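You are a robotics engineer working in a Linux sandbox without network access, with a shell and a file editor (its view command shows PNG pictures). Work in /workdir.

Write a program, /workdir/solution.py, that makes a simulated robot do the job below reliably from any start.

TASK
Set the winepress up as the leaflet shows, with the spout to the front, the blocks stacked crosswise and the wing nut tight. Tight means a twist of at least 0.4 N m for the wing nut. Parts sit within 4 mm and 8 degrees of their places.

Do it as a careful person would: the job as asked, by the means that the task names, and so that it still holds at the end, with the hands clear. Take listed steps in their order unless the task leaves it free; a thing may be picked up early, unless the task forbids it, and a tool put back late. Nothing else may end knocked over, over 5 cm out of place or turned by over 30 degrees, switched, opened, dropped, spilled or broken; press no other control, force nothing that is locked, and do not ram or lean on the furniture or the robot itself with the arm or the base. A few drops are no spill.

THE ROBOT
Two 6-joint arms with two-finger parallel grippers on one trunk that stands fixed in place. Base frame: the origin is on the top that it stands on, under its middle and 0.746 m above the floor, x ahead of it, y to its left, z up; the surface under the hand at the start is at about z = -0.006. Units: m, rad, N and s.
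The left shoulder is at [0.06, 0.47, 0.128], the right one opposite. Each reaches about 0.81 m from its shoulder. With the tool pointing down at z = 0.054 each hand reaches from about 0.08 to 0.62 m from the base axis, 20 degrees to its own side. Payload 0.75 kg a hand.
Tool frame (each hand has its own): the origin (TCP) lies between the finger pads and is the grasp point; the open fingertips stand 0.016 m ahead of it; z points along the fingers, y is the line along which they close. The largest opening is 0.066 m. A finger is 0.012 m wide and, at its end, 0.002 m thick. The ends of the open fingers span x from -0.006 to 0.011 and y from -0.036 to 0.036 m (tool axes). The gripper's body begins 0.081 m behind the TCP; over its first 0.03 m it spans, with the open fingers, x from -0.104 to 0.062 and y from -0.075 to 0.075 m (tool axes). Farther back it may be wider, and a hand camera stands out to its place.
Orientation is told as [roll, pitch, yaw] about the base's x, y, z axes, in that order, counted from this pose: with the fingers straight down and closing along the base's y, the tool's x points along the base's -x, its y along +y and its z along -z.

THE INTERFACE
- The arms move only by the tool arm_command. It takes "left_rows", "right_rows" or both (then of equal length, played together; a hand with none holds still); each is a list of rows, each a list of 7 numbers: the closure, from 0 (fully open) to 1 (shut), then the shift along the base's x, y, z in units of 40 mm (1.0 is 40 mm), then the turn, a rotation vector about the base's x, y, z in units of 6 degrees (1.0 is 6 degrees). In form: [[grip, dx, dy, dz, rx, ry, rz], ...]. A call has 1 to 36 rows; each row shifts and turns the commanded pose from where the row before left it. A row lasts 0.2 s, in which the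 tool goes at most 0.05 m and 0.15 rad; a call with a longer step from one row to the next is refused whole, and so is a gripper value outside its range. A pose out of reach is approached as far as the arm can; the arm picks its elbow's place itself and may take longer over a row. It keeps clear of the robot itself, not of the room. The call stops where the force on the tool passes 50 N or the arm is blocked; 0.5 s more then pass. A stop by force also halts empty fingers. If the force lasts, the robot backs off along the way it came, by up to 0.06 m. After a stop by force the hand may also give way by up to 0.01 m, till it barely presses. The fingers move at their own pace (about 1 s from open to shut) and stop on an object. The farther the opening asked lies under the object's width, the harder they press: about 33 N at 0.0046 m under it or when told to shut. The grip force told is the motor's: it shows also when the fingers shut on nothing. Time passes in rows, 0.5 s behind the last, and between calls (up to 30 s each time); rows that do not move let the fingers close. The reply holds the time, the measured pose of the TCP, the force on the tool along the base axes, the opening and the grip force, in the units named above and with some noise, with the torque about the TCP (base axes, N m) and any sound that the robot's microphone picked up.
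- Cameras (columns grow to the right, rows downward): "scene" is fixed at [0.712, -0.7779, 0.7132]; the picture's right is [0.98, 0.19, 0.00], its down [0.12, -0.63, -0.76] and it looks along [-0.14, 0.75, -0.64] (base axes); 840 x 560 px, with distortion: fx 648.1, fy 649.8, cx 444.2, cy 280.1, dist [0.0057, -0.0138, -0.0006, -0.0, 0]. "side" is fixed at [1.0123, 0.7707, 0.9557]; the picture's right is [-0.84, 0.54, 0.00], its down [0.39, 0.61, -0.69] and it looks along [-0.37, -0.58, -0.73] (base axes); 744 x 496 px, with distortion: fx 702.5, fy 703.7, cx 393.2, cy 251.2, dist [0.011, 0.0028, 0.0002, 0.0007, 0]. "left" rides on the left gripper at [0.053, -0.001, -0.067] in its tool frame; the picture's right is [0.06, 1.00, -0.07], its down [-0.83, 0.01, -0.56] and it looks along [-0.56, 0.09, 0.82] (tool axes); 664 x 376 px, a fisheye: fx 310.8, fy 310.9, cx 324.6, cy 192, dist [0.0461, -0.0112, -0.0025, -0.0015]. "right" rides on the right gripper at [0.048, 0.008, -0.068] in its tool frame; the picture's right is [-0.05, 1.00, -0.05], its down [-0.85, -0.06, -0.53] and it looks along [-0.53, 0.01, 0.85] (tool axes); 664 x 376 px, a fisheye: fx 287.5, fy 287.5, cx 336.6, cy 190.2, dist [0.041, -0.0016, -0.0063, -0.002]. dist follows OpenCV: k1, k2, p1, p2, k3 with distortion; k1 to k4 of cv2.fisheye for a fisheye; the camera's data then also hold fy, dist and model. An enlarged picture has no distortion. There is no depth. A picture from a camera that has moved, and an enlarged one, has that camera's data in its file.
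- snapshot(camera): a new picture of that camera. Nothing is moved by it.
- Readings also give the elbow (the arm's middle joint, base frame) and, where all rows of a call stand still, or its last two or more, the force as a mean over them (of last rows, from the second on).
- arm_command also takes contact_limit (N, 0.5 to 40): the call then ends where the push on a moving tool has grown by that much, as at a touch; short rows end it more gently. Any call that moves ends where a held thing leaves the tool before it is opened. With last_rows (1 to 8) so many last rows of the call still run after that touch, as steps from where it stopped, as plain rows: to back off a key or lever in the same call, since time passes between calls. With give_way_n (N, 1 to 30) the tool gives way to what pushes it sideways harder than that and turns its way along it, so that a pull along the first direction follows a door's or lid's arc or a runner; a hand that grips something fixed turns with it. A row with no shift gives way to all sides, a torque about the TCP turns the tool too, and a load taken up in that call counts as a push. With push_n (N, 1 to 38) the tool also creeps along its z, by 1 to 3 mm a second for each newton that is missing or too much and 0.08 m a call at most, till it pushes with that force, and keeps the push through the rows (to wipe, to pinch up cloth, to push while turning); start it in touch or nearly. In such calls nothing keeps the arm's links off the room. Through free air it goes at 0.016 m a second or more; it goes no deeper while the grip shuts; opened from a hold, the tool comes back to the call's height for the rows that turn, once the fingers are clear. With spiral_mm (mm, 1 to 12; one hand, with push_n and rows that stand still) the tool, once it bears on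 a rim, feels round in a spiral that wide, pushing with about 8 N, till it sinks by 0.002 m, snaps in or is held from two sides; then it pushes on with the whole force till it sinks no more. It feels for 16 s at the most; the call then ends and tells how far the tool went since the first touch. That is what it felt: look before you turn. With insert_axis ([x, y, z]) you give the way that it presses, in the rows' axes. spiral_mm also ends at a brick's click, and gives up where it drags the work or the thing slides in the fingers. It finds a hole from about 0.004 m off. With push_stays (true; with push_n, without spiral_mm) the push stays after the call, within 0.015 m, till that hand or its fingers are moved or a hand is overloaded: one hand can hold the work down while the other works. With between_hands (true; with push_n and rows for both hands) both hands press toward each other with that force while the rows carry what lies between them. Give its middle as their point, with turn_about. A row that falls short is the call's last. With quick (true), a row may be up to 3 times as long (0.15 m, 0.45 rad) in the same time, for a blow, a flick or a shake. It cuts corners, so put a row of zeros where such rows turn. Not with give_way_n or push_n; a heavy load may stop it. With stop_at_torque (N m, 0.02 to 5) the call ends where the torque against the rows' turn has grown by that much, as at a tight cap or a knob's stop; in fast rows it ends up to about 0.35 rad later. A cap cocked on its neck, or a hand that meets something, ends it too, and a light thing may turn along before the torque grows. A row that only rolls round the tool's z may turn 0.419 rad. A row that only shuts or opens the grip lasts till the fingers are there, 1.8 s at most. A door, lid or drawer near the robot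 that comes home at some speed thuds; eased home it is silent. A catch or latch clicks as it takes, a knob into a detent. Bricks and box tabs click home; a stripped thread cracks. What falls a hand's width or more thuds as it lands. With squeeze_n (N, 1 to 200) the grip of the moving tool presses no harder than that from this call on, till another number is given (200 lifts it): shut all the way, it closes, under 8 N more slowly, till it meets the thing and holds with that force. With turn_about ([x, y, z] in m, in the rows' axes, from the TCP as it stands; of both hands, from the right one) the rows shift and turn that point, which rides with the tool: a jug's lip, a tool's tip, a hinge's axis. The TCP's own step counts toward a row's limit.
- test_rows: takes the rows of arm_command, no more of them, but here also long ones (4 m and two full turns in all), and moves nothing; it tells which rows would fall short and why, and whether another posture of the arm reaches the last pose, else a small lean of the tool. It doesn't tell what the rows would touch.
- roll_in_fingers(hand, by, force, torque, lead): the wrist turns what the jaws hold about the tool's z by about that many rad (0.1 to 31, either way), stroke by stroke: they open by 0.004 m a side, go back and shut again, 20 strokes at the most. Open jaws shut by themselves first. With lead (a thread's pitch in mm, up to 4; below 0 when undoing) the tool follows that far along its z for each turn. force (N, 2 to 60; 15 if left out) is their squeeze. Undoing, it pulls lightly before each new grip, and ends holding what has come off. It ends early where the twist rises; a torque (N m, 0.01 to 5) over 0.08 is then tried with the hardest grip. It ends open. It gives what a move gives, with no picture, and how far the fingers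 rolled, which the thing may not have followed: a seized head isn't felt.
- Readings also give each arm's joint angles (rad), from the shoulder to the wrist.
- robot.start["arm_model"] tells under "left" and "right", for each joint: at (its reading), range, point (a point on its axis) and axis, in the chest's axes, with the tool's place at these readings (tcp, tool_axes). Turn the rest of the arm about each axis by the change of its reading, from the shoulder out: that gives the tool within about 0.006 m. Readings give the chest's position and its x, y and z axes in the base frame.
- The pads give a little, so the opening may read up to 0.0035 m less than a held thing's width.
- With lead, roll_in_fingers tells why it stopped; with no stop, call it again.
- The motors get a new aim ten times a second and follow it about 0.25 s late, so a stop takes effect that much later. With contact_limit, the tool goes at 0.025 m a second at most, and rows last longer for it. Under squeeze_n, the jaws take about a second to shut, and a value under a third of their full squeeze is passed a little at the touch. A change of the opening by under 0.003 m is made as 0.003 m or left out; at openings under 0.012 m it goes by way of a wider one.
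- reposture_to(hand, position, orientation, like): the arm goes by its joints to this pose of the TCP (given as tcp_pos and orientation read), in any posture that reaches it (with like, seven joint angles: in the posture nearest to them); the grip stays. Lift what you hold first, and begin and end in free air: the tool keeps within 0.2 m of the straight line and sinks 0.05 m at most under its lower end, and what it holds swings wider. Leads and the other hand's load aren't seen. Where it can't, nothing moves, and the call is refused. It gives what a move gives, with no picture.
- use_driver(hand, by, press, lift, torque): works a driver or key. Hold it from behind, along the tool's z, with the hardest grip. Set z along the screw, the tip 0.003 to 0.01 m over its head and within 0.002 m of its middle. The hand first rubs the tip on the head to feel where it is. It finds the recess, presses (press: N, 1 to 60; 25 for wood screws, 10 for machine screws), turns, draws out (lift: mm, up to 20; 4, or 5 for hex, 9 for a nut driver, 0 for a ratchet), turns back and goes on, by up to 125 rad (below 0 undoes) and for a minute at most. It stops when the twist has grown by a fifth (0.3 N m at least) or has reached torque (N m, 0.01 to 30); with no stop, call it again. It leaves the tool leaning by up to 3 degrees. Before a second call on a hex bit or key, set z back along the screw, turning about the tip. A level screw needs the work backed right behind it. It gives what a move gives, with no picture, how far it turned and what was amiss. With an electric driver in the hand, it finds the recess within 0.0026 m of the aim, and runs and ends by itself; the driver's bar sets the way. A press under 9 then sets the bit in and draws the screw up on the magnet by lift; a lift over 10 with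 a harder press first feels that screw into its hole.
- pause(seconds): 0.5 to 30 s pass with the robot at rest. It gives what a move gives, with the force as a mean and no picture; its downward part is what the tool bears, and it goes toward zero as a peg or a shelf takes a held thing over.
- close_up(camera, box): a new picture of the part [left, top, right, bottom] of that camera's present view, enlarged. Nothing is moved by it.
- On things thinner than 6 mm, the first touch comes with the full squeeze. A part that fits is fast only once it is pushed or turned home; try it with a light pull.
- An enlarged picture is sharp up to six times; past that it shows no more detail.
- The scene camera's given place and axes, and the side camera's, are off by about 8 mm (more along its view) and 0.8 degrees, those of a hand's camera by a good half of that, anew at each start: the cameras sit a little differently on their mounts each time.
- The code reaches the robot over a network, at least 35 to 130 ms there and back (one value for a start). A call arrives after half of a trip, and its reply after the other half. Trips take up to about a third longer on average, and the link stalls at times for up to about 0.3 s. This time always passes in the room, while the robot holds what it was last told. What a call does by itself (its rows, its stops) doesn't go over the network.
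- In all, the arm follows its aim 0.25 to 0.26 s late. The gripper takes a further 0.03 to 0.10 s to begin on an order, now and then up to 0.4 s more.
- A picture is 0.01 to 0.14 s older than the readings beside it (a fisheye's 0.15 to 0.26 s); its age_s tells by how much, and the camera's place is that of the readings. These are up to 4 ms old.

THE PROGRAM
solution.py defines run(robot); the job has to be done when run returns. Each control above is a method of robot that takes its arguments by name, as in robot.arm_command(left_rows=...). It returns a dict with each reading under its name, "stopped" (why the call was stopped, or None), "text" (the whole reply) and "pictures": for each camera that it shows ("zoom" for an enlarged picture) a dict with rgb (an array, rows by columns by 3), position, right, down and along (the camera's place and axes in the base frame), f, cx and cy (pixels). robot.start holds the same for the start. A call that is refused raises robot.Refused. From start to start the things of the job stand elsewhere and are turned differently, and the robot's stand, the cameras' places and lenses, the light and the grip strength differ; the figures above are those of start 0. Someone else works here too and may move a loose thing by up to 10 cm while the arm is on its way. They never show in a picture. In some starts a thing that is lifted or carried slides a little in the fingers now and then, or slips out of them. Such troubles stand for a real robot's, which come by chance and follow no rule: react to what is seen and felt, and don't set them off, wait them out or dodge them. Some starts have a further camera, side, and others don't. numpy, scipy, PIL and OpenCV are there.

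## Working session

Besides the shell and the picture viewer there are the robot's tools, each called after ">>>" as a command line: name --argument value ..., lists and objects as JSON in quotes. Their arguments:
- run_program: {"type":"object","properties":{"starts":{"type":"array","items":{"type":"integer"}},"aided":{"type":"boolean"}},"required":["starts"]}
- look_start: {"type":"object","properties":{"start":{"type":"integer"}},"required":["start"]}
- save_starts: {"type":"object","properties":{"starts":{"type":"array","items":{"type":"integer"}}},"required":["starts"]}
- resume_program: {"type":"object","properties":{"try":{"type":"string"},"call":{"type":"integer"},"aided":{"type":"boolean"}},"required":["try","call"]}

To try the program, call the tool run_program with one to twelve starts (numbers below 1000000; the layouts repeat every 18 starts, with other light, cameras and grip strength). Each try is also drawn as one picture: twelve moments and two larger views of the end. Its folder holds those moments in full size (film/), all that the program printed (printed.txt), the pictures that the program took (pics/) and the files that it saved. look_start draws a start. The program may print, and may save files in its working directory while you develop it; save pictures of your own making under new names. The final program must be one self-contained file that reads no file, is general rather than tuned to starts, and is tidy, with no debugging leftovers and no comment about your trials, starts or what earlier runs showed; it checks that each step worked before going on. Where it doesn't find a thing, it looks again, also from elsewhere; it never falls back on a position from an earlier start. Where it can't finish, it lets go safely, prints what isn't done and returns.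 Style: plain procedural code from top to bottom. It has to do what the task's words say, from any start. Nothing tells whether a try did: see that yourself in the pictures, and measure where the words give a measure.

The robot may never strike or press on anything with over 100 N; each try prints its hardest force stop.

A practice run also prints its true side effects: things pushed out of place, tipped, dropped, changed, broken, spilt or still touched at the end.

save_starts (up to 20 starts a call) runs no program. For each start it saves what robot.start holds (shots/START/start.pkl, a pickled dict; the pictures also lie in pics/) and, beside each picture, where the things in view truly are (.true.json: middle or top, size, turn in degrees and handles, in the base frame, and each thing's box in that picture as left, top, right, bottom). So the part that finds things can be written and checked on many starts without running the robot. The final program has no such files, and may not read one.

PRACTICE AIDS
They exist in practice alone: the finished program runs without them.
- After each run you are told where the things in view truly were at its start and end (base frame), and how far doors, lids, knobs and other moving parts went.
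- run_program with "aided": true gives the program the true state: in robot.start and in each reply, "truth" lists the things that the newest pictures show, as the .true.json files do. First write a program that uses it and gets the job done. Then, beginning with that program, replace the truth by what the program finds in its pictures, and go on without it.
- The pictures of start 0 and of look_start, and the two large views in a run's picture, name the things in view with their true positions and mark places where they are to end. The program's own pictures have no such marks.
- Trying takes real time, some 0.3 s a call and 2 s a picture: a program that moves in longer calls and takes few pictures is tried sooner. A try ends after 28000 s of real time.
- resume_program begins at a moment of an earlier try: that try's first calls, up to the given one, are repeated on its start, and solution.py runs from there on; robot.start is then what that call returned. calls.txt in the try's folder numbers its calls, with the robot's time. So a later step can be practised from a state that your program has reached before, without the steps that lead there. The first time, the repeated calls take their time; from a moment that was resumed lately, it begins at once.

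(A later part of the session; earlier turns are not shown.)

```bash
cd /workdir && cat src/h_nut.py src/z_run.py dev/cheat.py dev/hooks.py dev/tools.py dev/resume.py dev/det.py dev/ed.py
```

```text
# ---------------------------------------------------------------- the stand and the nut

FINGERTIP = np.array([0.003, 0, 0.011])
PITCH = 0.0017 / (2 * np.pi)
WING_LEAD = 17 * DEG
TIGHT = 0.4


def easiest_grip(name, motions):
    """The hand and grip that follow the longest run of these motions of a thing, and the length of that run."""
    level, costs = grips(name)
    tools, tree, found = place(name) @ level, obstacles(name), []
    for hand in HANDS:
        along = strain(joints_for(hand, motions[:, None] @ tools))
        runs = np.isfinite(along).cumprod(0).sum(0) * np.isfinite(strain(joints_for(hand, backed_off(tools))))
        usable = np.flatnonzero(runs > 1)
        if len(usable):
            total = costs[usable] + along[0, usable] + grip_crowding(name, place(name), hand, tools[usable], 0, tree) + 8 * (1 - runs[usable] / len(motions)) ** 2
            found.append((total.min(), hand, level[usable[total.argmin()]], runs[usable[total.argmin()]]))
    if not found:
        raise Trouble(f"the {name} is out of reach")
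    return min(found)[1:]


def wanted_shift():
    """How to slide the stand over the board so that both arms reach over its spindle, the one with the basket best."""
    shifts = np.array([(x, y, 0) for x in np.linspace(-0.12, 0.12, 25) for y in np.linspace(-0.12, 0.12, 25) if np.hypot(x, y) < 0.125])
    poses, tree = frame(shifts) @ place("stand"), obstacles("stand")
    near, far = [norm((poses[:, :3, 3] - shoulder)[:, :2]) for shoulder in sorted(SHOULDER.values(), key=lambda at: norm(at - middle_of("basket")))]
    cost = 2 * np.maximum(near - 0.58, 0) + np.maximum(far - 0.625, 0) + 0.3 * norm(shifts) + 0.015 * (norm(shifts) > 0.001)
    outline = np.vstack([skin("stand")[:300], swept((0.085, 0.05), np.arange(0, 6.3, 0.15))])
    free = np.min([tree.query(apply(frame(shifts * part) @ place("stand"), outline), distance_upper_bound=0.05)[0].min(1) for part in (0.5, 1)], 0)
    feet = apply(poses, swept((0.095 * scale(), 0), np.array([90, 210, 330]) * DEG))
    return shifts[(cost + 3 * np.maximum(0.03 - free, 0) + ~over_board(feet, 0.012).all(1)).argmin()]


def draw_stand_near():
    shift = wanted_shift()
    if norm(shift) > 0.001 and not state["seats"]:
        hand, grip, _ = easiest_grip("stand", frame(np.linspace(0, 1, 4)[:, None] * shift))
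        stand_by(other(hand), [raised(place("stand") @ grip, height) for height in (0, 0.1)])
        grasp("stand", hand, grip)
        before = tool(hand)
        glide(hand, frame(shift) @ before, 0.005)
        state["belief"]["stand"] = nudged(place("stand"), difference(tool(hand), before) * [1, 1, 0, 0, 0, 1])
        release(hand, "stand")
        loosen(["stand"], 0.004 * SLID)
        loosen(known(("board", "stand", *PARTS)), [0.003, 0.003, 0, 0, 0, 0.004])
        if not sees("stand", hand, other(hand), "scene"):
            raise Trouble("the stand is not where it was drawn to")


def cranking(turn_of_tool, angles, height=0.0):
    """Tool poses that put the shut fingertips on the circle of the nut's wings, at these azimuths."""
    return frame(place("nut")[:3, 3] + swept((0.035 * scale(), 0.026 * scale() + height), np.array(angles))) @ turn_of_tool @ frame(-FINGERTIP)


def crank_choices(hand, angles):
    """The cost, the hand and the turn of its tool for each way of leading the fingertips through these azimuths."""
    tree, choices = obstacles("nut"), []
    for tilt in (25, 33, 41, 48, 55, 60):
        turn_of_tool = pointing(bearing(hand, place("nut")[:3, 3]), tilt * DEG)
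        joints = joints_for(hand, cranking(turn_of_tool, angles))
        if np.isfinite(strain(joints, 0.5)).all():
            choices.append(((strain(joints, 0.5) + 3 * crowding(hand, joints, 0, tree)).max() + tilt / 40, hand, turn_of_tool))
    return choices


def ready_to_crank(hand, turn_of_tool, angles):
    """Brings the shut fingertips over the first of these azimuths."""
    stand_by(other(hand), cranking(turn_of_tool, angles))
    open_to(hand, FULL_OPENING)
    travel(hand, backed_off(cranking(turn_of_tool, angles)[0]))
    find_again("nut", hand)
    open_to(hand, 0)


def crank(hand, turn_of_tool, start, end):
    """Leads the fingertips round from one azimuth to another, and a little way back."""
    angles = np.linspace(start, end, int(abs(end - start) / (9 * DEG)) + 2)[1:]
    drive(hand, joints_for(hand, cranking(turn_of_tool, [*angles, *(end + np.sign(start - end) * np.arange(5, 30, 5) * DEG)])))


def step_over(hand, turn_of_tool, angle):
    """Lifts the fingertips over the wings and sets them down at this azimuth."""
    above = cranking(turn_of_tool, [angle], 0.028)[0]
    corners = joints_for(hand, np.array([lifted(hand, tool(hand), above[2, 3] - tool(hand)[2, 3]), above]))
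    drive(hand, route(hand, [read_joints(hand), *corners], 0.012))
    settle(hand, cranking(turn_of_tool, [angle])[0], 0.004, 0.003)


def points_nut():
    """Pushes the lying nut round until a wing points at the nearer shoulder. Tells whether there was a need and a way."""
    hand = min(HANDS, key=lambda hand: norm(place("nut")[:3, 3] - SHOULDER[hand]))
    near = bearing(hand, place("nut")[:3, 3]) + np.pi
    off = wrapped(heading(place("nut")) - near, np.pi)
    ways = []
    for turning in (off, off - np.sign(off) * np.pi):
        angles = near + np.sign(turning) * np.linspace(abs(turning) + 42 * DEG, WING_LEAD, 8)
        ways += [(cost + abs(turning), turn_of_tool, angles, turning) for cost, _, turn_of_tool in crank_choices(hand, angles) if cost < 6]
    if abs(off) < 25 * DEG or not ways:
        return False
    _, turn_of_tool, angles, turning = min(ways, key=lambda way: way[0])
    ready_to_crank(hand, turn_of_tool, angles)
    step_over(hand, turn_of_tool, angles[0])
    crank(hand, turn_of_tool, angles[0], angles[-1])
    glide(hand, backed_off(tool(hand)))
    state["belief"]["nut"] = place("nut") @ about(Z, -turning)
    loosen(["nut"], [0.005, 0.005, 0, 0, 0, 0.2])
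    find_again("nut", hand)
    return True


def nut_gap():
    return (inverse(place("plate")) @ place("nut"))[2, 3] - 0.023 * scale()


def follow_nut(turned, *cameras):
    """Finds the nut's wings after it was turned clockwise by so much at the most. Gives how far it did turn."""
    before, turns = place("nut"), np.arange(max(turned - 150 * DEG, -6 * DEG), turned + 24 * DEG, 6 * DEG)
    poses = nudged(before, -turns[:, None] * [0, 0, PITCH, 0, 0, 1])
    for view in filter(None, (picture(camera, middle_of("nut"), 0.09) for camera in 2 * cameras)):
        best = np.argmax([agreement(view, "nut", pose, 0.002) for pose in poses])
        state["belief"]["nut"] = poses[best]
        loosen(["nut"], [0.0002, 0.0002, 0.0001, 0.004, 0.004, 0.1])
        loosen(stack(), [0.0007, 0.0007, 0, 0.002, 0.002, 0.01])
        if learn(view).get("nut", 0) >= GOOD_MATCH:
            return turns[best] + wrapped(heading(poses[best]) - heading(place("nut")))
    raise Trouble("the nut does not show on the spindle")


def screw_down():
    """Spins the nut down to the plate. The fingertips only push its wings outward, since pulling would hook them."""
    far = {hand: bearing(hand, place("nut")[:3, 3]) for hand in HANDS}
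    arc = np.linspace(250, 15, 8) * DEG
    choices = [choice for hand in HANDS for choice in crank_choices(hand, far[hand] + arc)]
    if not choices:
        raise Trouble("the nut is out of reach")
    _, hand, turn_of_tool = min(choices, key=lambda choice: choice[0])
    ready_to_crank(hand, turn_of_tool, far[hand] + arc)
    tip = -np.inf
    for _ in range(50):
        wing = far[hand] + 20 * DEG + (heading(place("nut")) - far[hand] - 20 * DEG) % np.pi
        if wing > tip:
            tip = wing + WING_LEAD + 28 * DEG
            step_over(hand, turn_of_tool, tip)
        stroke = min(max((nut_gap() - 0.0004) / PITCH, 30 * DEG), wing - far[hand] + 5 * DEG)
        crank(hand, turn_of_tool, tip, wing + WING_LEAD - stroke)
        tip = wing + WING_LEAD - stroke + 25 * DEG
        if follow_nut(stroke, other(hand), "scene") < 10 * DEG:
            break
    glide(hand, backed_off(tool(hand)))
    sees("nut", hand, other(hand), "scene")


def twist_on(hand, onward):
    """The clockwise torque that the hand gives beyond the joints' friction, while they turn this way."""
    backward, forward = torque_bounds(hand, read_joints(hand))
    return (motor_torques(hand) - np.where(onward > 0, forward, backward)) @ onward


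def tighten():
    """Twists the nut by its hub until the whole press begins to turn along, and checks the torque that this takes."""
    for _ in range(4):
        pivot = frame(place("nut")[:3, 3])
        motions = pivot @ about(Z, -5 * DEG * np.arange(14)) @ inverse(pivot)
        hand, grip, run = easiest_grip("nut", motions)
        stand_by(other(hand), motions[:run] @ place("nut") @ grip)
        grasp("nut", hand, grip)
        path, before, twists = joints_for(hand, motions[:run] @ tool(hand)), heading(place("stand")), []
        for last, joints in zip(path, path[1:]):
            drive(hand, np.linspace(last, joints, 3)[1:])
            twists.append(twist_on(hand, (joints - last) / (5 * DEG)))
            loosen(stack(), [0.001, 0.001, 0, 0.003, 0.003, 0.04])
            look(other(hand))
            if wrapped(before - heading(place("stand"))) > 4 * DEG:
                break
        release(hand, "nut")
        follow_nut(5 * DEG * len(twists), other(hand), "scene")
        if wrapped(before - heading(place("stand"))) > 3 * DEG and max(twists[-3:]) > 1.5 * TIGHT:
            return
    raise Trouble("the nut does not take the torque that makes it tight")


# ---------------------------------------------------------------- the job

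def overview(hand, across):
    return frame((0.39, np.sign(SHOULDER[hand][1]) * across, 0.27)) @ pointing(0, -3 * DEG)


def run(robot):
    begin(robot)
    survey()
    draw_stand_near()
    for step in SEAT:
        fill(step)
    screw_down()
    tighten()
def survey():
    T={}; seen=list(TRUTH[0])
    for hand in HANDS: fit(prepared(state['lenses'][hand],hand),fingers(hand))
    T,s=true_poses(seen)
    for k in ('board','leaflet','stand'): assume(k,T[k][0],[.006]*3+[.001,.001,.02])
    b=[t for t in seen if t['name']=='winepress work board'][0]['size']; state['belief']['size'][1:3]=b[0]/.81,b[1]/.308
    views=[]
    for hand in HANDS:
        for across in (.17,.4):
            travel(hand,overview(hand,across)); views.append((picture(hand),state['reply'])); seen+=[t for t in TRUTH[0] if not any(norm(np.subtract(t['centre'],u['centre']))<.004 for u in seen)]
    v=picture('scene'); seen+=[t for t in TRUTH[0] if not any(norm(np.subtract(t['centre'],u['centre']))<.004 for u in seen)]
    T,s=true_poses(seen); state['belief']['size'][0]=s
    for k in THINGS[2:]:
        p,t=T[k]; assume(k,p,[.003]*3+[.15 if t else .01]*2+[.03])
        if not t and abs(p[2,3]-T['board'][0][2,3])<.004: rest_on(k,'board',0)
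    learn(v)
    for hand in HANDS: look(hand)
    for y in (-.3,0,.3): look('scene',np.array([.5,y,.02]),.2)
import pickle,time,traceback,os
LOGF=open('log.txt','w'); COUNT=[0]; CALLS=[0]; TRUTH=[None]; T0=time.time()
np.set_printoptions(precision=1,suppress=True,linewidth=220)
def log(*a): print(f"c{CALLS[0]} t{state['reply']['time']:.0f}",*a,file=LOGF,flush=True)
def mm(d): return np.r_[d[:3]*1e3,d[3:]/DEG]
def dump(name,**more):
    s={k:v for k,v in state.items() if k not in('robot','lenses','reply','views')}; s['reply']={k:v for k,v in state['reply'].items() if k not in('pictures','truth')}
    pickle.dump(dict(state=s,truth=TRUTH[0],**more),open(name+'.pkl','wb'))
ROWS=open('rows.pkl','wb')
class Spy:
    def __init__(s,r): s.r=r; s.start=r.start; TRUTH[0]=r.start.get('truth')
    def __getattr__(s,n):
        def call(**kw):
            r=getattr(s.r,n)(**kw); CALLS[0]+=1
            if n in('snapshot','close_up'): TRUTH[0]=r.get('truth')
            for k in r:
                if 'sound' in k or 'heard' in k: log('SOUND',r[k])
            if n=='arm_command': pickle.dump((CALLS[0],kw,{k:v for k,v in r.items() if k not in('pictures','truth','text')},{h:held(h) for h in HANDS}),ROWS); ROWS.flush()
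            if r['stopped']: log('STOPPED',r['stopped'])
            return r
        return call
def wrap(name,after=None,before=None):
    f=globals()[name]
    def g(*a,**k):
        if before: before(*a,**k)
        r=f(*a,**k)
        if after: after(r,*a,**k)
        return r
    globals()[name]=g
def _pic(v,*a,**k):
    if v: n=f"p{CALLS[0]:04d}"; cv2.imwrite(n+'.png',v['rgb'][...,::-1]); dump(n,view={k:x for k,x in v.items() if k not in('rgb','colours','across','down','directions')})
wrap('picture',_pic)
def versus(name):
    if not TRUTH[0] or not any(t['name']=='winepress stand' for t in TRUTH[0]): return ''
    T=true_poses(TRUTH[0],S0[0])[0]; c=[k for k in T if kind(k)==kind(name)]
    if not c: return ''
    rel=inverse(place('stand'))@place(name); back=inverse(T['stand'][0]); mid=np.array([v[1] for v in TRUE.values() if v[0]==kind(name)][0])*S0[0]/1e3
    k=min(c,key=lambda k:norm(apply(back@T[k][0],mid)-apply(rel,mid))); t=back@T[k][0]
    return f"| {name} true {apply(t,mid)*1e3-t[:3,:3]@mid*1e3} y{heading(t)/DEG:.0f} t{T[k][1]} err {(apply(rel,mid)-apply(t,mid))*1e3} y{wrapped(heading(rel)-heading(t),np.pi)/DEG:.0f} t{np.arccos(min(rel[2,2],1))/DEG:.0f}"
FOCUS=['stand']; S0=[1]
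wrap('learn',lambda m,v:log('  look',v['camera'],' '.join(f"{k.replace('finger','f').replace(' ','')[:6]}:{x*100:.0f}" for k,x in m.items()),versus(FOCUS[0]) if len(known(['stand',FOCUS[0]]))==2 else ''))
wrap('glide',lambda r,h,p,*a:log('  glide',h,mm(difference(tool(h),p))))
wrap('travel',lambda r,h,p:log('  travel',h,mm(difference(tool(h),p))))
wrap('open_to',lambda r,h,o:o==0 and log('  shut',h,reading(h,'finger_gap')))
def _pick(n,h,g): FOCUS[0]=n; log('PICK',n,h,'at',place(n)[:3,3]*1e3,'grip',apply(g,PAD)*1e3,'tilt %.0f'%(np.arccos(-g[2,2])/DEG),'wall %.0f'%(time.time()-T0))
wrap('pick',before=_pick)
wrap('best_plan',lambda r,*a:log('PLAN %.1f'%r[0],r[1],r[5],'goal' if r[4] is not None else r[3] is not None and r[3][:3,3]*1e3))
wrap('weigh',lambda r,h:log(' mass %.3f'%state['mass'][kind(held(h))]))
for _n in ('hold_out','put_on','put_down','let_go','line_up'): wrap(_n,before=lambda *a,_n=_n:log(' '+_n))
wrap('sinks',lambda r,h,g,z:log(' sinks',r,'%.1f'%(z*1e3)))
wrap('sits',lambda r,n,g:log('SITS',r,n,mm(difference(place(n),on_stand(g))),versus(n)))
wrap('fill',before=lambda s:(log('STEP',s),dump('step_'+s,call=CALLS[0])))
_run=run
def run(robot):
    pickle.dump({k:v for k,v in robot.start.items()},open('start.pkl','wb'))
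    if robot.start.get('truth') and any(t['name']=='winepress stand' for t in robot.start['truth']): S0[0]=true_poses(robot.start['truth'])[1]
    try: _run(Spy(robot))
    except Exception as e: log('FAILED',traceback.format_exc()); print('FAILED',repr(e))
    log('END wall %.0f'%(time.time()-T0)); dump('end',call=CALLS[0])
def tyaw(n): return [(t['centre'][2],t['yaw'],t['tilt']) for t in TRUTH[0] or [] if t['name']==n]
wrap('follow_nut',lambda r,t,*c:log(' nut turned %.0f of %.0f gap %.2f yaw %.0f standtilt %.2f'%(r/DEG,t/DEG,nut_gap()*1e3,heading(place('nut'))/DEG,np.arccos(min(1,place('stand')[2,2]))/DEG),tyaw('wing nut'),tyaw('winepress stand'),stack_truth()))
wrap('twist_on',lambda r,h,o:log(' twist %.2f'%r,np.round(motor_torques(h),2).tolist(),np.round(o,2).tolist(),reading(h,'torque').tolist(),reading(h,'finger_gap')))
for _n in ('screw_down','tighten'): wrap(_n,before=lambda *a,_n=_n:(log('STEP',_n),dump('step_'+_n,call=CALLS[0])))
DRV=open('drives.pkl','wb')
def _drv(r,h,path): pickle.dump(dict(c=CALLS[0],h=h,path=np.array(path),q=read_joints(h),aim=state['aim'][h],tau=motor_torques(h),held=held(h),w=weight(h),by=[f.name for f in traceback.extract_stack()]),DRV); DRV.flush()
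wrap('drive',_drv)
def stack_truth():
    if not TRUTH[0] or not any(t['name']=='winepress stand' for t in TRUTH[0]): return ''
    T=true_poses(TRUTH[0],S0[0])[0]; S=inverse(T['stand'][0])
    return ' '.join(f"{k[:2]}({(S@p)[0,3]*1e3:.0f},{(S@p)[1,3]*1e3:.0f} y{heading(S@p)/DEG:.0f})" for k,(p,t) in sorted(T.items(),key=lambda a:(round((S@a[1][0])[2,3],2),(S@a[1][0])[:2,3].sum())) if k not in('stand','board') and norm((S@p)[:2,3])<.06)
TRUE={'winepress stand':('stand',[0,19.1,107.25]),'juice pan':('pan',[0,-13,14]),'pulp basket':('basket',[0,0,37.5]),'half moon board':('moon',[24.5,0,15]),'press block':('block',[0,0,10]),'pressure plate':('plate',[0,0,11.5]),'wing nut':('nut',[0,0,17]),'winepress work board':('board',[0,0,-5.75]),'winepress leaflet':('leaflet',[0,0,132.5])}
def true_poses(things,s=None):
    out={}; cnt={}
    if s is None: s=[t for t in things if t['name']=='winepress stand'][0]['size'][2]/.2145
    for t in things:
        if t['name'] in TRUE:
            k,mid=TRUE[t['name']]; cnt[k]=cnt.get(k,0)+1; n=f'{k} {cnt[k]}' if k in('moon','block') else k
            out[n]=(frame(t['centre'])@about(Z,t['yaw']*DEG)@frame(-np.array(mid)/1e3*(1 if k in('board','leaflet') else s)),t['tilt'])
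    return out,s
def overlay(view,names=None,k=1):
    im=cv2.resize(view['rgb'][...,::-1].copy(),None,fx=k,fy=k,interpolation=cv2.INTER_CUBIC)
    P,_,w,o=visible_edges(view,names or known()+fingers('left')+fingers('right'))
    for p,a in zip((project(view,P)+.5)*k-.5,w): cv2.circle(im,(int(p[0]*16),int(p[1]*16)),10,(0,255,0) if a==1 else (255,200,0),-1,cv2.LINE_AA,4)
    return im
def sheet(ims,cols,path='/workdir/tmp/a.png',w=520):
    ims=[cv2.resize(i,(w,int(i.shape[0]*w/i.shape[1])),interpolation=cv2.INTER_AREA) for i in ims]; rows=[]
    for i in range(0,len(ims),cols):
        h=max(a.shape[0] for a in ims[i:i+cols]); r=np.zeros((h,w*cols,3),np.uint8)
        for j,a in enumerate(ims[i:i+cols]): r[:a.shape[0],j*w:j*w+w]=a
        rows.append(r)
    cv2.imwrite(path,np.vstack(rows))
# resume.py RUN DUMP [extra.py ...]: builds solution.py that goes on from a dumped state
import sys,pickle,zlib,base64,os,numpy as np
run,name=sys.argv[1:3]
D=pickle.load(open(f'/workdir/runs/{run}/{name}.pkl','rb')); st=pickle.load(open(f'/workdir/runs/{run}/start.pkl','rb'))
lenses={c:{k:(np.zeros(v.shape,np.uint8) if k=='rgb' else v) for k,v in p.items()} for c,p in st['pictures'].items()}
call=D.get('call') or int(name[1:]); st=dict(st,pictures=lenses)
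blob=base64.b85encode(zlib.compress(pickle.dumps((D['state'],st,call,D['truth']))))
open('/workdir/tmp/resume_tail.py','w').write(f'''
import zlib,base64
_S,_ST,_C,_T=pickle.loads(zlib.decompress(base64.b85decode({blob!r})))
_begin=begin
def begin(robot):
    now=robot.start; robot.start=_ST; _begin(robot); state.update(_S); state['reply']=now; CALLS[0]=_C; TRUTH[0]=_T; S0[0]=scale(); pickle.dump(_ST,open('start.pkl','wb'))
def survey(): pass
''')
os.system('python3 /workdir/build.py dev/tools.py dev/hooks.py tmp/resume_tail.py '+' '.join(sys.argv[3:])); print('resume at call',call)
exec(open('/workdir/dev/off.py').read())
cv2.setNumThreads(1)
def load(run,calls):
    V=[]; seen=[]
    for c in calls:
        v=restore(run,c); V.append(v)
        seen+=[t for t in state['truth']+state['robot'].start['truth'] if not any(norm(np.subtract(t['centre'],u['centre']))<.004 for u in seen)]
    u=[]
    for t in seen:
        if not any(norm(np.subtract(t['centre'],w['centre']))<.004 for w in u): u.append(t)
    begin(state['robot'])
    return V,*true_poses(u)
def miss(k,p,T):
    mid=skin(k).mean(0); ms=[m for m in T if kind(m)==kind(k)]
    if not ms: return np.full(4,999.),0
    m=min(ms,key=lambda m:norm(apply(p,mid)-apply(T[m][0],mid)))
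    per={'board':180,'leaflet':360}.get(k) or SEARCHES[kind(k)][0]
    return np.r_[(apply(p,mid)-apply(T[m][0],mid))*1e3,wrapped(heading(p)-heading(T[m][0]),per*DEG)/DEG],T[m][1]
import re,glob
def _find(pred):
    hits=[p for p in sorted(glob.glob('/workdir/src/*.py')) if pred(open(p).read())]
    assert len(hits)==1,hits
    return hits[0],open(hits[0]).read()
def sub(a,b):
    try: p,s=_find(lambda s:a in s)
    except AssertionError as e: raise SystemExit(f'NOT UNIQUE {e}: {a}')
    assert s.count(a)==1,a
    open(p,'w').write(s.replace(a,b))
def redef(name,new):
    pat=re.compile(r'^def %s\(.*?\n\n\n|^def %s\(.*\Z'%(name,name),re.S|re.M)
    p,s=_find(lambda s:pat.search(s)); open(p,'w').write(pat.sub(lambda m:new.strip('\n')+'\n\n\n' if new else '',s,1))
```

```bash
cd /workdir && cat tmp/t3.py; echo ------; cat tmp/t4.py; echo -----; cat dev/off.py dev/show.py lg; echo ----
```

```text
exec(open('dev/det.py').read())
def rep(T,only=None):
    o={}
    for name,sc,m,p in TRIED:
        d=miss(name,p,T)[0]; o.setdefault(name,[]).append((m,f"{m*100:.0f}{'*'*int(norm(d[:2])<20 and abs(d[3])<8)}"))
    TRIED.clear()
    return ' | '.join(k[:2]+' '+' '.join([x for m,x in sorted(v,reverse=True) if m][:{'block':6,'moon':4}.get(k,2)]) for k,v in o.items())
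for n in sys.argv[1:]:
    V,T,s=load('021_start'+n,[2,4,6,8,9,10,11,12]); TRIED=[]; t=time.time()
    for hand in HANDS: fit(prepared(state['lenses'][hand],hand),fingers(hand))
    for k in ('stand','basket','pan','block'): discover(k,V[5:],.55)
    TRIED.clear()
    for v in V[:4]:
        note(v['reply']); learn(v)
    for k in PARTS: state['belief'].pop(k,None)
    for k in SEARCHES: discover(k,V[:4]+V[5:],.42)
    st=miss('stand',place('stand'),T)[0]
    print(n,f'{time.time()-t:.0f}s',rep(T),'missing',[k for k in THINGS[2:] if not known([k])],'s %.3f/%.3f'%(scale(),s),st.round())
    o=[]
    for k in known(PARTS):
        d,tl=miss(k,place(k),T); d=d-st; tt=np.arccos(min(1,place(k)[2,2]))/DEG
        if norm(d[:3])>5 or abs(d[3])>3 or abs(tt-tl)>3: o.append(f'{k} {d.round()} t{tt:.0f}/{tl}')
    print('    ',*o,flush=True)
    pickle.dump({k:state[k] for k in('belief','doubt','reply')},open(f'tmp/det{n}.pkl','wb'))
------
exec(open('dev/det.py').read())
for n in sys.argv[1:]:
    V,T,s=load(f'021_start{n}',[2,4,6,8,9,10,11,12,14,17,15,18,19]); state.update(pickle.load(open(f'tmp/det{n}.pkl','rb'))); TRIED=[]; t=time.time()
    for v in V[8:10]: note(v['reply']); learn(v)
    st=miss('stand',place('stand'),T)[0]
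    find_board(V[:4]+V[5:10]); b=[x for x in state['robot'].start['truth'] if 'work board' in x['name']][0]['size']
    o=f"{n} board {TRIED[0]:.1f} {(miss('board',place('board'),T)[0]-st).round()} {((state['belief']['size'][1:3]*BOARD_SIZE-b[:2])*1e3).round()} {time.time()-t:.0f}s"
    find_leaflet([V[4],V[0],V[2],V[8],V[9]])
    o+=' leaflet '+' '.join(f"{m*100:.0f}{'*'*int(norm(miss('leaflet',p,T)[0]-st)<20)}" for m,p in TRIED[1] if m)+f' {time.time()-t:.0f}s'
    k=int(round(wrapped(heading(T['stand'][0])-heading(place('stand')))/DEG/120)); state['belief']['stand']=place('stand')@about(Z,k*120*DEG)
    print(o); o='    '
    for v in V[10:]:
        note(v['reply']); learn(v); o+=' | '+v['camera'][0]+' '+' '.join('-' if p is np.nan else '%.0f/%.0f(%.1f)'%(p[0]*100,p[1]*100,p[2]) for p in paleness(v))
    print(o,flush=True)
-----
import os,sys,json,pickle,glob,time,types
os.system('python3 /workdir/build.py')
exec(compile(open('/workdir/dev/sol.py').read(),'/workdir/dev/sol.py','exec')); exec(compile(open('/workdir/dev/tools.py').read(),'/workdir/dev/tools.py','exec'))
np.set_printoptions(precision=2,suppress=True,linewidth=220)
def start_of(n):
    st=pickle.load(open(f'/workdir/shots/{n}/start.pkl','rb')); T=[]
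    for f in glob.glob(f'/workdir/shots/{n}/pics/*.true.json'):
        for t in json.load(open(f))['things']:
            if not any(t['centre']==u['centre'] for u in T): T.append(t)
    begin(types.SimpleNamespace(start=st)); return (st,*true_poses(T))
def fmt(m): return ' '.join(f"{k.replace(' ','')}:{v:.2f}" for k,v in m.items())
def restore(run,name):
    d=glob.glob(f'/workdir/runs/{run}')[0]; name=f'p{name:04d}' if isinstance(name,int) else name
    st=pickle.load(open(d+'/start.pkl','rb')); begin(types.SimpleNamespace(start=st)); D=pickle.load(open(f'{d}/{name}.pkl','rb')); state.update(D['state']); state['truth']=D['truth']
    if 'view' in D: return prepared(dict(D['view'],rgb=cv2.imread(f'{d}/{name}.png')[...,::-1].copy()),D['view']['camera'])
def drives(run):
    f=open(f'/workdir/runs/{run}/drives.pkl','rb'); L=[]
    while True:
        try: L.append(pickle.load(f))
        except EOFError: return L
def rows(run):
    f=open(f'/workdir/runs/{run}/rows.pkl','rb'); L=[]
    while True:
        try: L.append(pickle.load(f))
        except EOFError: return L
exec(open('/workdir/dev/off.py').read())
# show.py [raw] [cols=N] run call call ... run call ...
ims=[]; raw=0; cols=2; w=700
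for a in sys.argv[1:]:
    if a in('raw','both'): raw=1+(a=='both')
    elif '=' in a: exec(a)
    elif '_' in a: r=a
    else:
        v=restore(r,int(a)); k=max(1,w/v['rgb'].shape[1])
        if raw: ims.append(v['rgb'][...,::-1])
        if raw!=1: print(r,a,v['camera'],fmt(learn(v))); ims.append(overlay(v,k=k))
sheet(ims,cols,w=w)
#!/bin/bash
# lg RUN FROM TO [grep]
awk -v a=$2 -v b=$3 '/^c[0-9]/{n=substr($1,2)+0} n>=a&&n<=b' /workdir/runs/$1/log.txt | sed -E 's/ t[0-9]+ +/ /; s/f[-+](left|righ):[0-9]+ ?//g; s/ +/ /g; s/\[ /[/g; s/\. /.0 /g; s/block/b/g; s/moon/m/g' | grep -E "${4:-.}" | cut -c1-${W:-200}
----
```

View /workdir/start0/pics/000_scene.png

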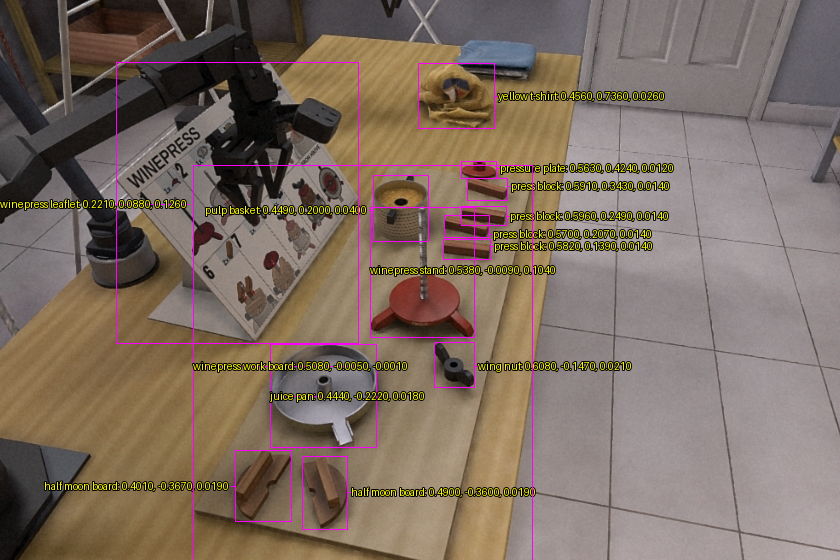

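```bash
cd /workdir && cat > tmp/t5.py <<'E'
exec(open('dev/det.py').read())
def pal(view):
    back, result = inverse(place(eye(view["camera"]))) @ place("stand"), []
    offsets = np.arange(-44, 44, 0.5)
    for middle in (270, 30, 150):
        angles = (middle + offsets) * DEG
        rim = apply(back, swept(np.array([0.0595, 0.029]) * scale(), angles))
        square_on = (-unit(rim) * (swept((1, 0), angles) @ back[:3, :3].T)).sum(1)
        shows = (square_on > 0.25) & in_picture(view, project(view, rim)) & ~hidden(rim, screens(view["camera"]))
        colours = sample(view["rgb"].astype(np.float32), project(view, rim[None]))[0]
        ratio = colours[:, 1] / (colours[:, 0] + 1)
        a,b=shows&(abs(offsets)<12),shows&(abs(offsets)>24)
        result.append('%.0f/%.0f=%.2f(%.1f)'%(np.median(ratio[a])*100,np.median(ratio[b])*100,np.median(ratio[a])/np.median(ratio[b]),square_on[88]) if a.sum()>28 and b.sum()>15 else '-')
    return result
for n in sys.argv[1:]:
    V,T,s=load(f'021_start{n}',[14,17,15,18,19]); state.update(pickle.load(open(f'tmp/det{n}.pkl','rb'))); TRIED=[]; t=time.time()
    for v in V[:2]: note(v['reply']); learn(v)
    k=int(round(wrapped(heading(T['stand'][0])-heading(place('stand')))/DEG/120)); state['belief']['stand']=place('stand')@about(Z,k*120*DEG)
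    o=n
    for v in V[2:]:
        note(v['reply']); learn(v); o+=' | '+v['camera'][0]+' '+' '.join(pal(v))
    print(o,flush=True)
E
export OMP_NUM_THREADS=1 OPENBLAS_NUM_THREADS=1; python3 tmp/t5.py 0 1 2 3 4 5 6 7 8 9 10 11
```

```text
0 | l - - 39/38=1.02(0.6) | r 72/40=1.77(0.3) - - | s 61/37=1.64(0.7) - -
1 | l - 37/40=0.93(0.6) - | r - - 42/42=1.01(0.6) | s - 40/37=1.10(0.4) -
2 | l - 32/34=0.95(0.6) - | r - - 37/33=1.10(0.5) | s 73/31=2.33(0.4) - -
3 | l - - 36/35=1.04(0.6) | r 76/41=1.84(0.4) - - | s 72/38=1.91(0.4) - -
4 | l - 39/41=0.96(0.6) - | r - - 40/42=0.97(0.6) | s 72/41=1.75(0.3) - -
5 | l - 30/32=0.94(0.6) - | r - - 28/29=0.97(0.6) | s - - -
6 | l - 35/39=0.89(0.6) - | r - - 41/40=1.03(0.6) | s 59/40=1.49(0.5) - -
7 | l 74/33=2.22(0.4) - - | r - 37/37=0.99(0.6) - | s - - 40/41=0.97(0.6)
8 | l - 35/39=0.89(0.6) - | r - - 39/39=1.00(0.6) | s 68/38=1.78(0.5) - -
9 | l - 41/43=0.94(0.6) - | r - - 44/41=1.06(0.5) | s - - 51/42=1.21(0.4)
10 | l - 38/40=0.96(0.6) - | r - - 39/38=1.03(0.6) | s 80/41=1.98(0.4) - -
11 | l - 35/30=1.16(0.5) - | r - - 31/32=0.98(0.6) | s 67/35=1.95(0.5) - -
```

```bash
cd /workdir && ls runs | tr '\n' ' '; du -sh runs; df -h . | tail -1; cat > tmp/t6.py <<'E'
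import re,glob,collections
for f in sorted(glob.glob('runs/01[5-9]*/log.txt')):
    run=collections.defaultdict(list); out=[]; n=0
    for l in open(f):
        m=re.match(r'c(\d+) t\d+\s+look (\w+) ([^|]*)',l)
        if not m: continue
        n+=1
        for k,v in re.findall(r'(\S+):(\d+)',m[3]):
            if k[0]=='f': continue
            if int(v)<33: run[k].append((m[1],m[2][0],int(v)))
            else:
                if len(run[k])>=3: out.append(f"{k}@{run[k][0][0]}:"+''.join(f'{c}{v}' for _,c,v in run[k][:8])+f'({len(run[k])})')
                run[k]=[]
    out+=[f"END{k}@{r[0][0]}:"+''.join(f'{c}{v}' for _,c,v in r[:8])+f'({len(r)})' for k,r in run.items() if len(r)>=3]
    print(f[5:-8],n,*out)
E
python3 tmp/t6.py
```

```text
002_start0 004_start0 005_start0 006_start36 007_start18 008_start18 009_start1 009_start18 009_start2 009_start3 010_start1 010_start18 011_start18 011_start3 012_start18 012_start3 012_start5 013_start13 013_start18 013_start3 013_start8 014_start18 015_start18 016_start18 017_start12 017_start15 017_start6 018_start6 019_start6 020_start6 021_start0 021_start1 021_start10 021_start11 021_start2 021_start3 021_start4 021_start5 021_start6 021_start7 021_start8 021_start9 2.5G	runs
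/dev/vda        252G  4.0G   78G   5% /
015_start18 0
016_start18 0
017_start12 146 basket@256:r24s29r32(3) ENDblock3@361:l3l1s7(3)
017_start15 181 basket@114:l16r22s23(3) moon1@348:l23r29l17r31(4) moon2@348:l25r24l16r26(4) moon1@401:l25r23l18r27(4) moon2@401:l18l19r24(3)
017_start6 261 block1@429:l28s12r5l25s16r19l23(7) moon1@396:r25l26s17l31s21l27(6) moon2@437:l18s24l21(3) block2@396:r28l27s24l30s25l29(6) block3@396:r30l18s22l21s19l20(6) plate@463:r26s27r29s28r28s24r24s25(13) plate@485:r29s27r27s29r29s24r29s24(54) ENDblock4@467:r8s10r7s9r5s11r7s9(70) ENDplate@567:s23r30s26(3)
018_start6 0
019_start6 50 ENDstand@543:r23r22r21(3) ENDnut@546:r27s24r28s24(4)
```

```bash
cd /workdir && for r in 017_start6 017_start12 017_start15; do W=190 ./lg $r 0 9999 'SITS|STEP'; done; W=170 ./lg 017_start6 270 330
```

```text
c29 STEP pan
c80 SITS True pan [0.9 -1.0 -0.1 0.0 -0.0 0.1] | pan true [-0.7 0.1 34.6] y-0 t0 err [-0.4 -0.7 -0.9] y0 t0
c80 STEP basket
c125 SITS True basket [1.7 1.5 0.2 0.0 -0.0 0.1] | basket true [2.0 -2.1 38.3] y-0 t0 err [-0.9 0.2 -0.3] y0 t0
c125 STEP m
c158 SITS True m 1 [0.2 -0.3 -0.0 -0.3 -0.1 0.0 ] | m 1 true [0.1 0.3 94.6] y180 t0 err [-0.3 -0.4 0.1] y0 t0
c192 SITS True m 1 [0.2 -0.4 -0.1 -0.5 -0.0 -0.1] | m 1 true [0.1 0.3 94.6] y180 t0 err [-0.4 -0.4 0.2] y-0 t0
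c192 SITS True m 2 [1.1 0.2 0.2 -0.4 -0.1 -0.4] | m 2 true [0.7 -0.7 94.6] y-0 t0 err [-0.7 -0.6 0.1] y-0 t0
c192 STEP lower
c227 SITS True b 2 [-0.1 -0.5 -0.0 0.2 -0.8 -0.3] | b 2 true [-0.2 22.1 124.6] y179 t0 err [-0.2 0.2 -0.1] y1 t1
c265 SITS True b 2 [0.1 -0.4 0.0 0.2 -0.8 -0.4] | b 2 true [-0.2 22.1 124.6] y179 t0 err [-0.2 -0.0 -0.0 ] y1 t1
c265 SITS True b 3 [0.2 -0.0 0.1 0.1 -0.5 -0.4] | b 3 true [0.3 -21.3 124.6] y179 t0 err [-0.4 -0.7 0.1] y1 t1
c265 STEP upper
c295 SITS True b 4 [1.2 -0.3 0.0 -0.1 -0.1 -0.0 ] | b 4 true [21.8 -0.9 144.6] y-90 t0 err [-0.4 -0.2 -0.1] y-0 t0
c345 SITS True b 4 [1.1 -0.4 0.0 -0.6 -0.2 -0.1] | b 4 true [21.8 -0.9 144.6] y-90 t0 err [-0.5 -0.1 -0.1] y-0 t1
c345 SITS True b 1 [0.9 -2.3 0.0 -0.6 -0.2 -0.2] | b 1 true [-24.2 0.3 144.6] y90 t0 err [-0.0 -0.6 -0.1] y-0 t1
c345 STEP plate
c381 SITS True plate [-0.8 0.2 -0.2 0.0 0.0 -0.3] | plate true [0.7 1.3 164.1] y-105 t0 err [-0.4 -0.6 0.1] y-0 t0
c381 STEP nut
c448 SITS True nut [0.1 1.3 -0.6 0.3 -0.1 2.5] | nut true [0.5 0.3 195.6] y135 t0 err [0.7 -0.6 0.6] y3 t0
c448 STEP screw_down
c32 STEP pan
c77 SITS True pan [0.7 0.2 0.1 0.0 0.0 0.0 ] | pan true [-1.4 0.7 32.1] y0 t0 err [0.9 -0.1 0.5] y0 t0
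c77 STEP basket
c148 SITS True basket [-0.7 -1.4 0.1 0.0 -0.0 -0.4] | basket true [1.1 0.3 35.7] y179 t0 err [0.5 -0.3 0.8] y1 t0
c148 STEP m
c204 SITS True m 1 [-0.0 0.3 0.1 0.1 -0.2 0.1] | m 1 true [-0.8 0.7 90.2] y0 t0 err [0.6 -0.9 0.8] y0 t0
c257 SITS True m 1 [0.0 1.5 -0.0 0.1 -0.1 -0.4] | m 1 true [-2.2 -0.2 90.2] y-2 t0 err [0.9 0.2 0.7] y2 t0
c257 SITS True m 2 [0.2 2.6 0.2 -0.4 0.1 -0.9] | m 2 true [-3.7 -0.6 90.2] y178 t0 err [1.1 -0.8 0.7] y1 t0
c257 STEP lower
c306 SITS True b 1 [-1.2 -0.2 0.1 0.0 -0.4 0.4] | b 1 true [-0.3 -22.1 118.9] y0 t0 err [1.0 -0.0 0.7] y0 t0
c356 SITS True b 1 [-0.9 -0.4 -0.0 -0.1 -0.6 0.5] | b 1 true [-0.3 -22.1 118.9] y0 t0 err [1.0 0.2 0.5] y0 t1
c356 SITS True b 2 [0.7 0.2 -0.0 -0.3 -0.8 -0.6] | b 2 true [-1.6 21.9 118.9] y-1 t0 err [1.1 -0.5 0.6] y0 t1
c356 STEP upper
c30 STEP pan
c102 SITS True pan [0.9 -0.3 0.1 -0.1 0.0 0.2] | pan true [-0.2 -0.8 32.9] y-0 t0 err [-0.0 -0.1 0.5] y0 t0
c102 STEP basket
c142 SITS True basket [-0.2 -0.6 0.2 -0.0 0.0 -0.4] | basket true [-0.3 0.6 37.0 ] y-1 t0 err [-0.3 -0.4 0.4] y1 t0
c142 STEP m
c197 SITS True m 1 [0.1 -0.8 -0.1 0.1 -0.1 0.2] | m 1 true [-0.5 0.3 92.9] y180 t0 err [-0.3 -0.3 -0.1] y0 t0
c259 SITS True m 1 [0.2 -0.6 0.0 0.3 -0.2 0.1] | m 1 true [-0.5 0.3 92.9] y180 t0 err [-0.2 -0.4 -0.0 ] y0 t0
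c259 SITS True m 2 [0.5 -0.0 0.1 -0.4 -0.1 0.7] | m 2 true [-0.1 -0.1 92.9] y-0 t0 err [0.2 -0.1 -0.1] y1 t0
c259 STEP lower
c299 SITS True b 3 [-0.5 -0.6 0.1 -0.1 0.3 0.0 ] | b 3 true [0.2 21.6 121.8] y180 t0 err [-0.8 0.4 0.6] y0 t0
c328 SITS True b 3 [-0.2 -0.6 0.0 -0.0 -0.3 0.0 ] | b 3 true [0.2 21.6 121.8] y180 t0 err [-0.8 0.2 0.5] y0 t0
c328 SITS True b 2 [-0.7 -0.8 -0.0 0.0 -0.1 0.1] | b 2 true [-0.7 -20.4 121.8] y-0 t0 err [-0.0 -0.3 0.5] y0 t0
c328 STEP upper
c356 SITS True b 4 [-0.0 -0.9 -0.0 -0.0 -0.0 0.0 ] | b 4 true [20.8 0.1 141.8] y89 t0 err [-0.1 -0.1 -0.1] y1 t0
c409 SITS True b 4 [0.2 -0.7 -0.0 0.2 -0.0 -0.1] | b 4 true [20.8 0.1 141.8] y89 t0 err [-0.0 -0.3 -0.0 ] y1 t0
c409 SITS True b 1 [0.6 0.1 0.0 0.0 0.0 0.1] | b 1 true [-21.3 0.1 141.8] y-90 t0 err [-0.1 -0.7 -0.0 ] y0 t0
c409 STEP plate
c444 SITS True plate [0.4 0.8 -0.3 -0.0 0.0 0.0 ] | plate true [0.7 -0.5 160.3] y-158 t0 err [0.1 0.0 0.7] y-7 t0
c444 STEP nut
c270 glide left [-1.9 -0.8 -0.3 -0.2 0.2 0.1]
c271 glide left [-0.1 -1.8 1.8 -0.1 0.0 -0.3]
c272 glide left [0.1 -1.6 2.8 -0.1 -0.3 -0.1]
c273 glide left [1.4 -1.3 4.1 -0.4 -0.7 -0.1]
c274 glide left [-0.6 0.5 0.6 -0.2 0.2 0.5]
c275 shut left 0.0186
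c276 glide left [1.5 -1.1 -0.9 -0.1 -0.1 -0.2]
c276 mass 0.020
c277 look left b4:72 b1:85 | b 4 true [302.6 -197.7 23.6] y-97 t0 err [0.7 0.1 0.8] y1 t0
c277 PLAN 0.0 left b 4 goal
c277 put_on
c278 travel left [2.4 -1.9 -2.5 0.9 -0.4 -0.2]
c279 look left b4:69 stand:46 b1:75 b2:71 b3:73 plate:65 | b 4 true [27.7 -2.4 172.6] y-91 t1 err [0.0 0.4 0.8] y1 t1
c280 look right stand:68 pan:81 basket:67 m1:44 m2:42 b2:77 b3:80 plate:54 b4:80 | b 4 true [27.7 -2.4 172.6] y-91 t1 err [-0.3 -0.2 0.8] y0 t1
c281 look scene stand:64 pan:75 basket:63 m1:46 m2:55 b2:75 b3:77 nut:72 b4:75 | b 4 true [27.7 -2.4 172.6] y-91 t1 err [-0.2 -0.5 0.7] y1 t1
c281 line_up
c282 glide left [-0.2 -0.7 -1.0 0.3 0.0 -0.0 ]
c283 look left b4:55 stand:36 basket:74 m1:34 m2:52 b2:75 b3:73 plate:69 nut:52 | b 4 true [21.1 0.3 151.6] y-90 t0 err [0.1 0.2 -0.0 ] y0 t1
c284 look right stand:60 pan:75 basket:65 m1:38 m2:41 b2:78 b3:80 plate:40 b4:68 | b 4 true [21.1 0.3 151.6] y-90 t0 err [-0.0 0.2 -0.1] y-0 t1
c285 look scene stand:69 pan:67 basket:62 m1:49 m2:55 b2:73 b3:79 nut:73 b4:79 | b 4 true [21.1 0.3 151.6] y-90 t0 err [0.1 -0.1 -0.2] y-0 t0
c286 glide left [-0.9 0.1 -0.9 0.2 -0.0 0.0 ]
c286 sinks True 2.0
c287 look left b4:60 stand:40 basket:72 m1:28 m2:53 b2:77 b3:79 plate:66 nut:51 | b 4 true [22.3 1.0 145.6] y-90 t0 err [-0.1 0.1 0.2] y0 t0
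c288 look right stand:58 pan:76 basket:61 m1:40 m2:38 b2:80 b3:81 plate:35 b4:63 | b 4 true [22.3 1.0 145.6] y-90 t0 err [-0.3 0.1 0.1] y-0 t1
c289 glide left [0.8 -0.5 1.1 0.2 -0.3 -0.3]
c289 let_go
c292 glide left [-0.2 -1.6 1.2 -0.5 0.1 0.0 ]
c293 look left stand:40 basket:51 b1:68 b2:74 b3:69 b4:75 plate:61 nut:55 | b 4 true [21.8 -0.9 144.6] y-90 t0 err [-0.4 0.2 0.2] y-0 t0
c294 look right stand:57 pan:75 basket:63 m1:44 m2:47 b2:81 b3:82 b4:72 plate:75 | b 4 true [21.8 -0.9 144.6] y-90 t0 err [-0.5 -0.1 0.0 ] y-0 t0
c295 look scene stand:68 pan:68 basket:63 m1:50 m2:56 b2:71 b3:78 b4:74 nut:74 | b 4 true [21.8 -0.9 144.6] y-90 t0 err [-0.4 -0.2 -0.1] y-0 t0
c295 SITS True b 4 [1.2 -0.3 0.0 -0.1 -0.1 -0.0 ] | b 4 true [21.8 -0.9 144.6] y-90 t0 err [-0.4 -0.2 -0.1] y-0 t0
c295 PLAN 2.8 left b 1 [350.0 -0.1 260.0 ]
c295 PICK b 1 left at [591.3 207.3 7.7] grip [-21.9 -0.0 11.5] tilt 45 wall 801
c297 travel left [-1.7 2.4 -0.6 -0.4 0.6 -0.1]
c298 look left b1:78 | b 1 true [129.9 -171.1 0.6] y-92 t0 err [0.0 -0.8 -0.4] y-0 t0
c300 glide left [-0.2 2.9 0.1 -0.4 0.6 0.4]
c301 glide left [2.2 2.1 3.3 -0.2 -0.8 0.4]
c302 glide left [1.0 1.3 1.6 -0.1 -0.3 0.1]
c303 glide left [-0.4 0.6 1.2 -0.4 -0.2 0.3]
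c304 shut left 0.0186
c305 glide left [1.4 -1.2 1.2 -0.0 0.2 -0.3]
c305 mass 0.020
c306 look left b1:74 | b 1 true [127.5 -172.6 26.6] y-93 t0 err [0.9 -0.2 -0.4] y0 t0
c306 PLAN 2.1 left b 1 [350.0 -0.1 260.0 ]
c306 hold_out
c308 travel left [2.2 -1.8 0.9 0.2 1.4 -0.5]
c309 glide left [2.5 -0.5 -0.2 -0.3 0.5 0.1]
c310 look left b1:70 stand:66 | b 1 true [-14.1 111.1 251.6] y166 t0 err [-0.8 -1.1 0.4] y0 t1
c311 look right stand:62 pan:69 basket:56 m1:41 m2:51 b2:77 b3:77 b4:65 plate:66 b1:82 | b 1 true [-14.1 111.1 251.6] y166 t0 err [-0.6 -0.6 0.8] y0 t0
c311 PLAN 0.5 right b 1 goal
c311 PICK b 1 right at [352.1 -1.0 260.2] grip [21.9 0.0 11.5] tilt 52 wall 849
c312 travel right [3.1 -0.3 -4.5 -0.2 0.8 -0.1]
c313 look right stand:65 b3:68 b4:72 plate:58 b1:70 | b 1 true [-14.1 111.1 251.6] y166 t0 err [-0.8 -0.5 0.9] y1 t0
c315 glide right [0.4 0.3 -1.0 -0.1 0.1 -0.2]
c316 glide right [0.9 -0.8 0.2 -0.2 -0.1 0.1]
c317 shut right 0.0186
c320 glide left [1.9 -0.6 -2.5 0.4 -0.1 -0.1]
c321 look right b1:74 stand:56 b2:64 b3:69 b4:66 plate:62 | b 1 true [-13.4 109.9 251.6] y166 t0 err [-1.9 0.3 -0.1] y0 t0
c321 PLAN 0.3 right b 1 goal
c323 travel left [0.4 1.1 2.0 0.7 -0.4 -0.1]
c324 look left stand:57 pan:48 basket:51 m1:34 m2:30 b2:66 b3:44 b4:58 b1:57 | b 1 true [-13.4 109.9 251.6] y166 t0 err [-2.1 -0.2 -0.1] y-0 t0
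c324 put_on
c325 travel right [-1.0 -0.8 -3.7 -2.0 -0.4 0.1]
c326 look right b1:73 stand:23 basket:68 m2:35 b2:76 b3:81 b4:63 plate:67 nut:70 | b 1 true [-29.3 0.5 170.6] y91 t2 err [-0.8 0.7 0.3] y-1 t2
c327 look left stand:62 pan:72 basket:67 m1:43 m2:52 b2:77 b3:67 b4:66 b1:85 | b 1 true [-29.3 0.5 170.6] y91 t2 err [-0.4 -0.1 0.3] y-0 t2
c328 look scene stand:75 pan:87 basket:67 m1:51 m2:59 b2:68 b3:77 b4:77 nut:69 b1:81 | b 1 true [-29.3 0.5 170.6] y91 t2 err [-0.3 -0.0 0.4] y-0 t2
c328 line_up
c329 glide right [-2.2 1.7 8.1 0.9 -0.4 0.1]
c330 glide right [-1.7 1.2 2.0 0.4 -0.1 0.1]
```

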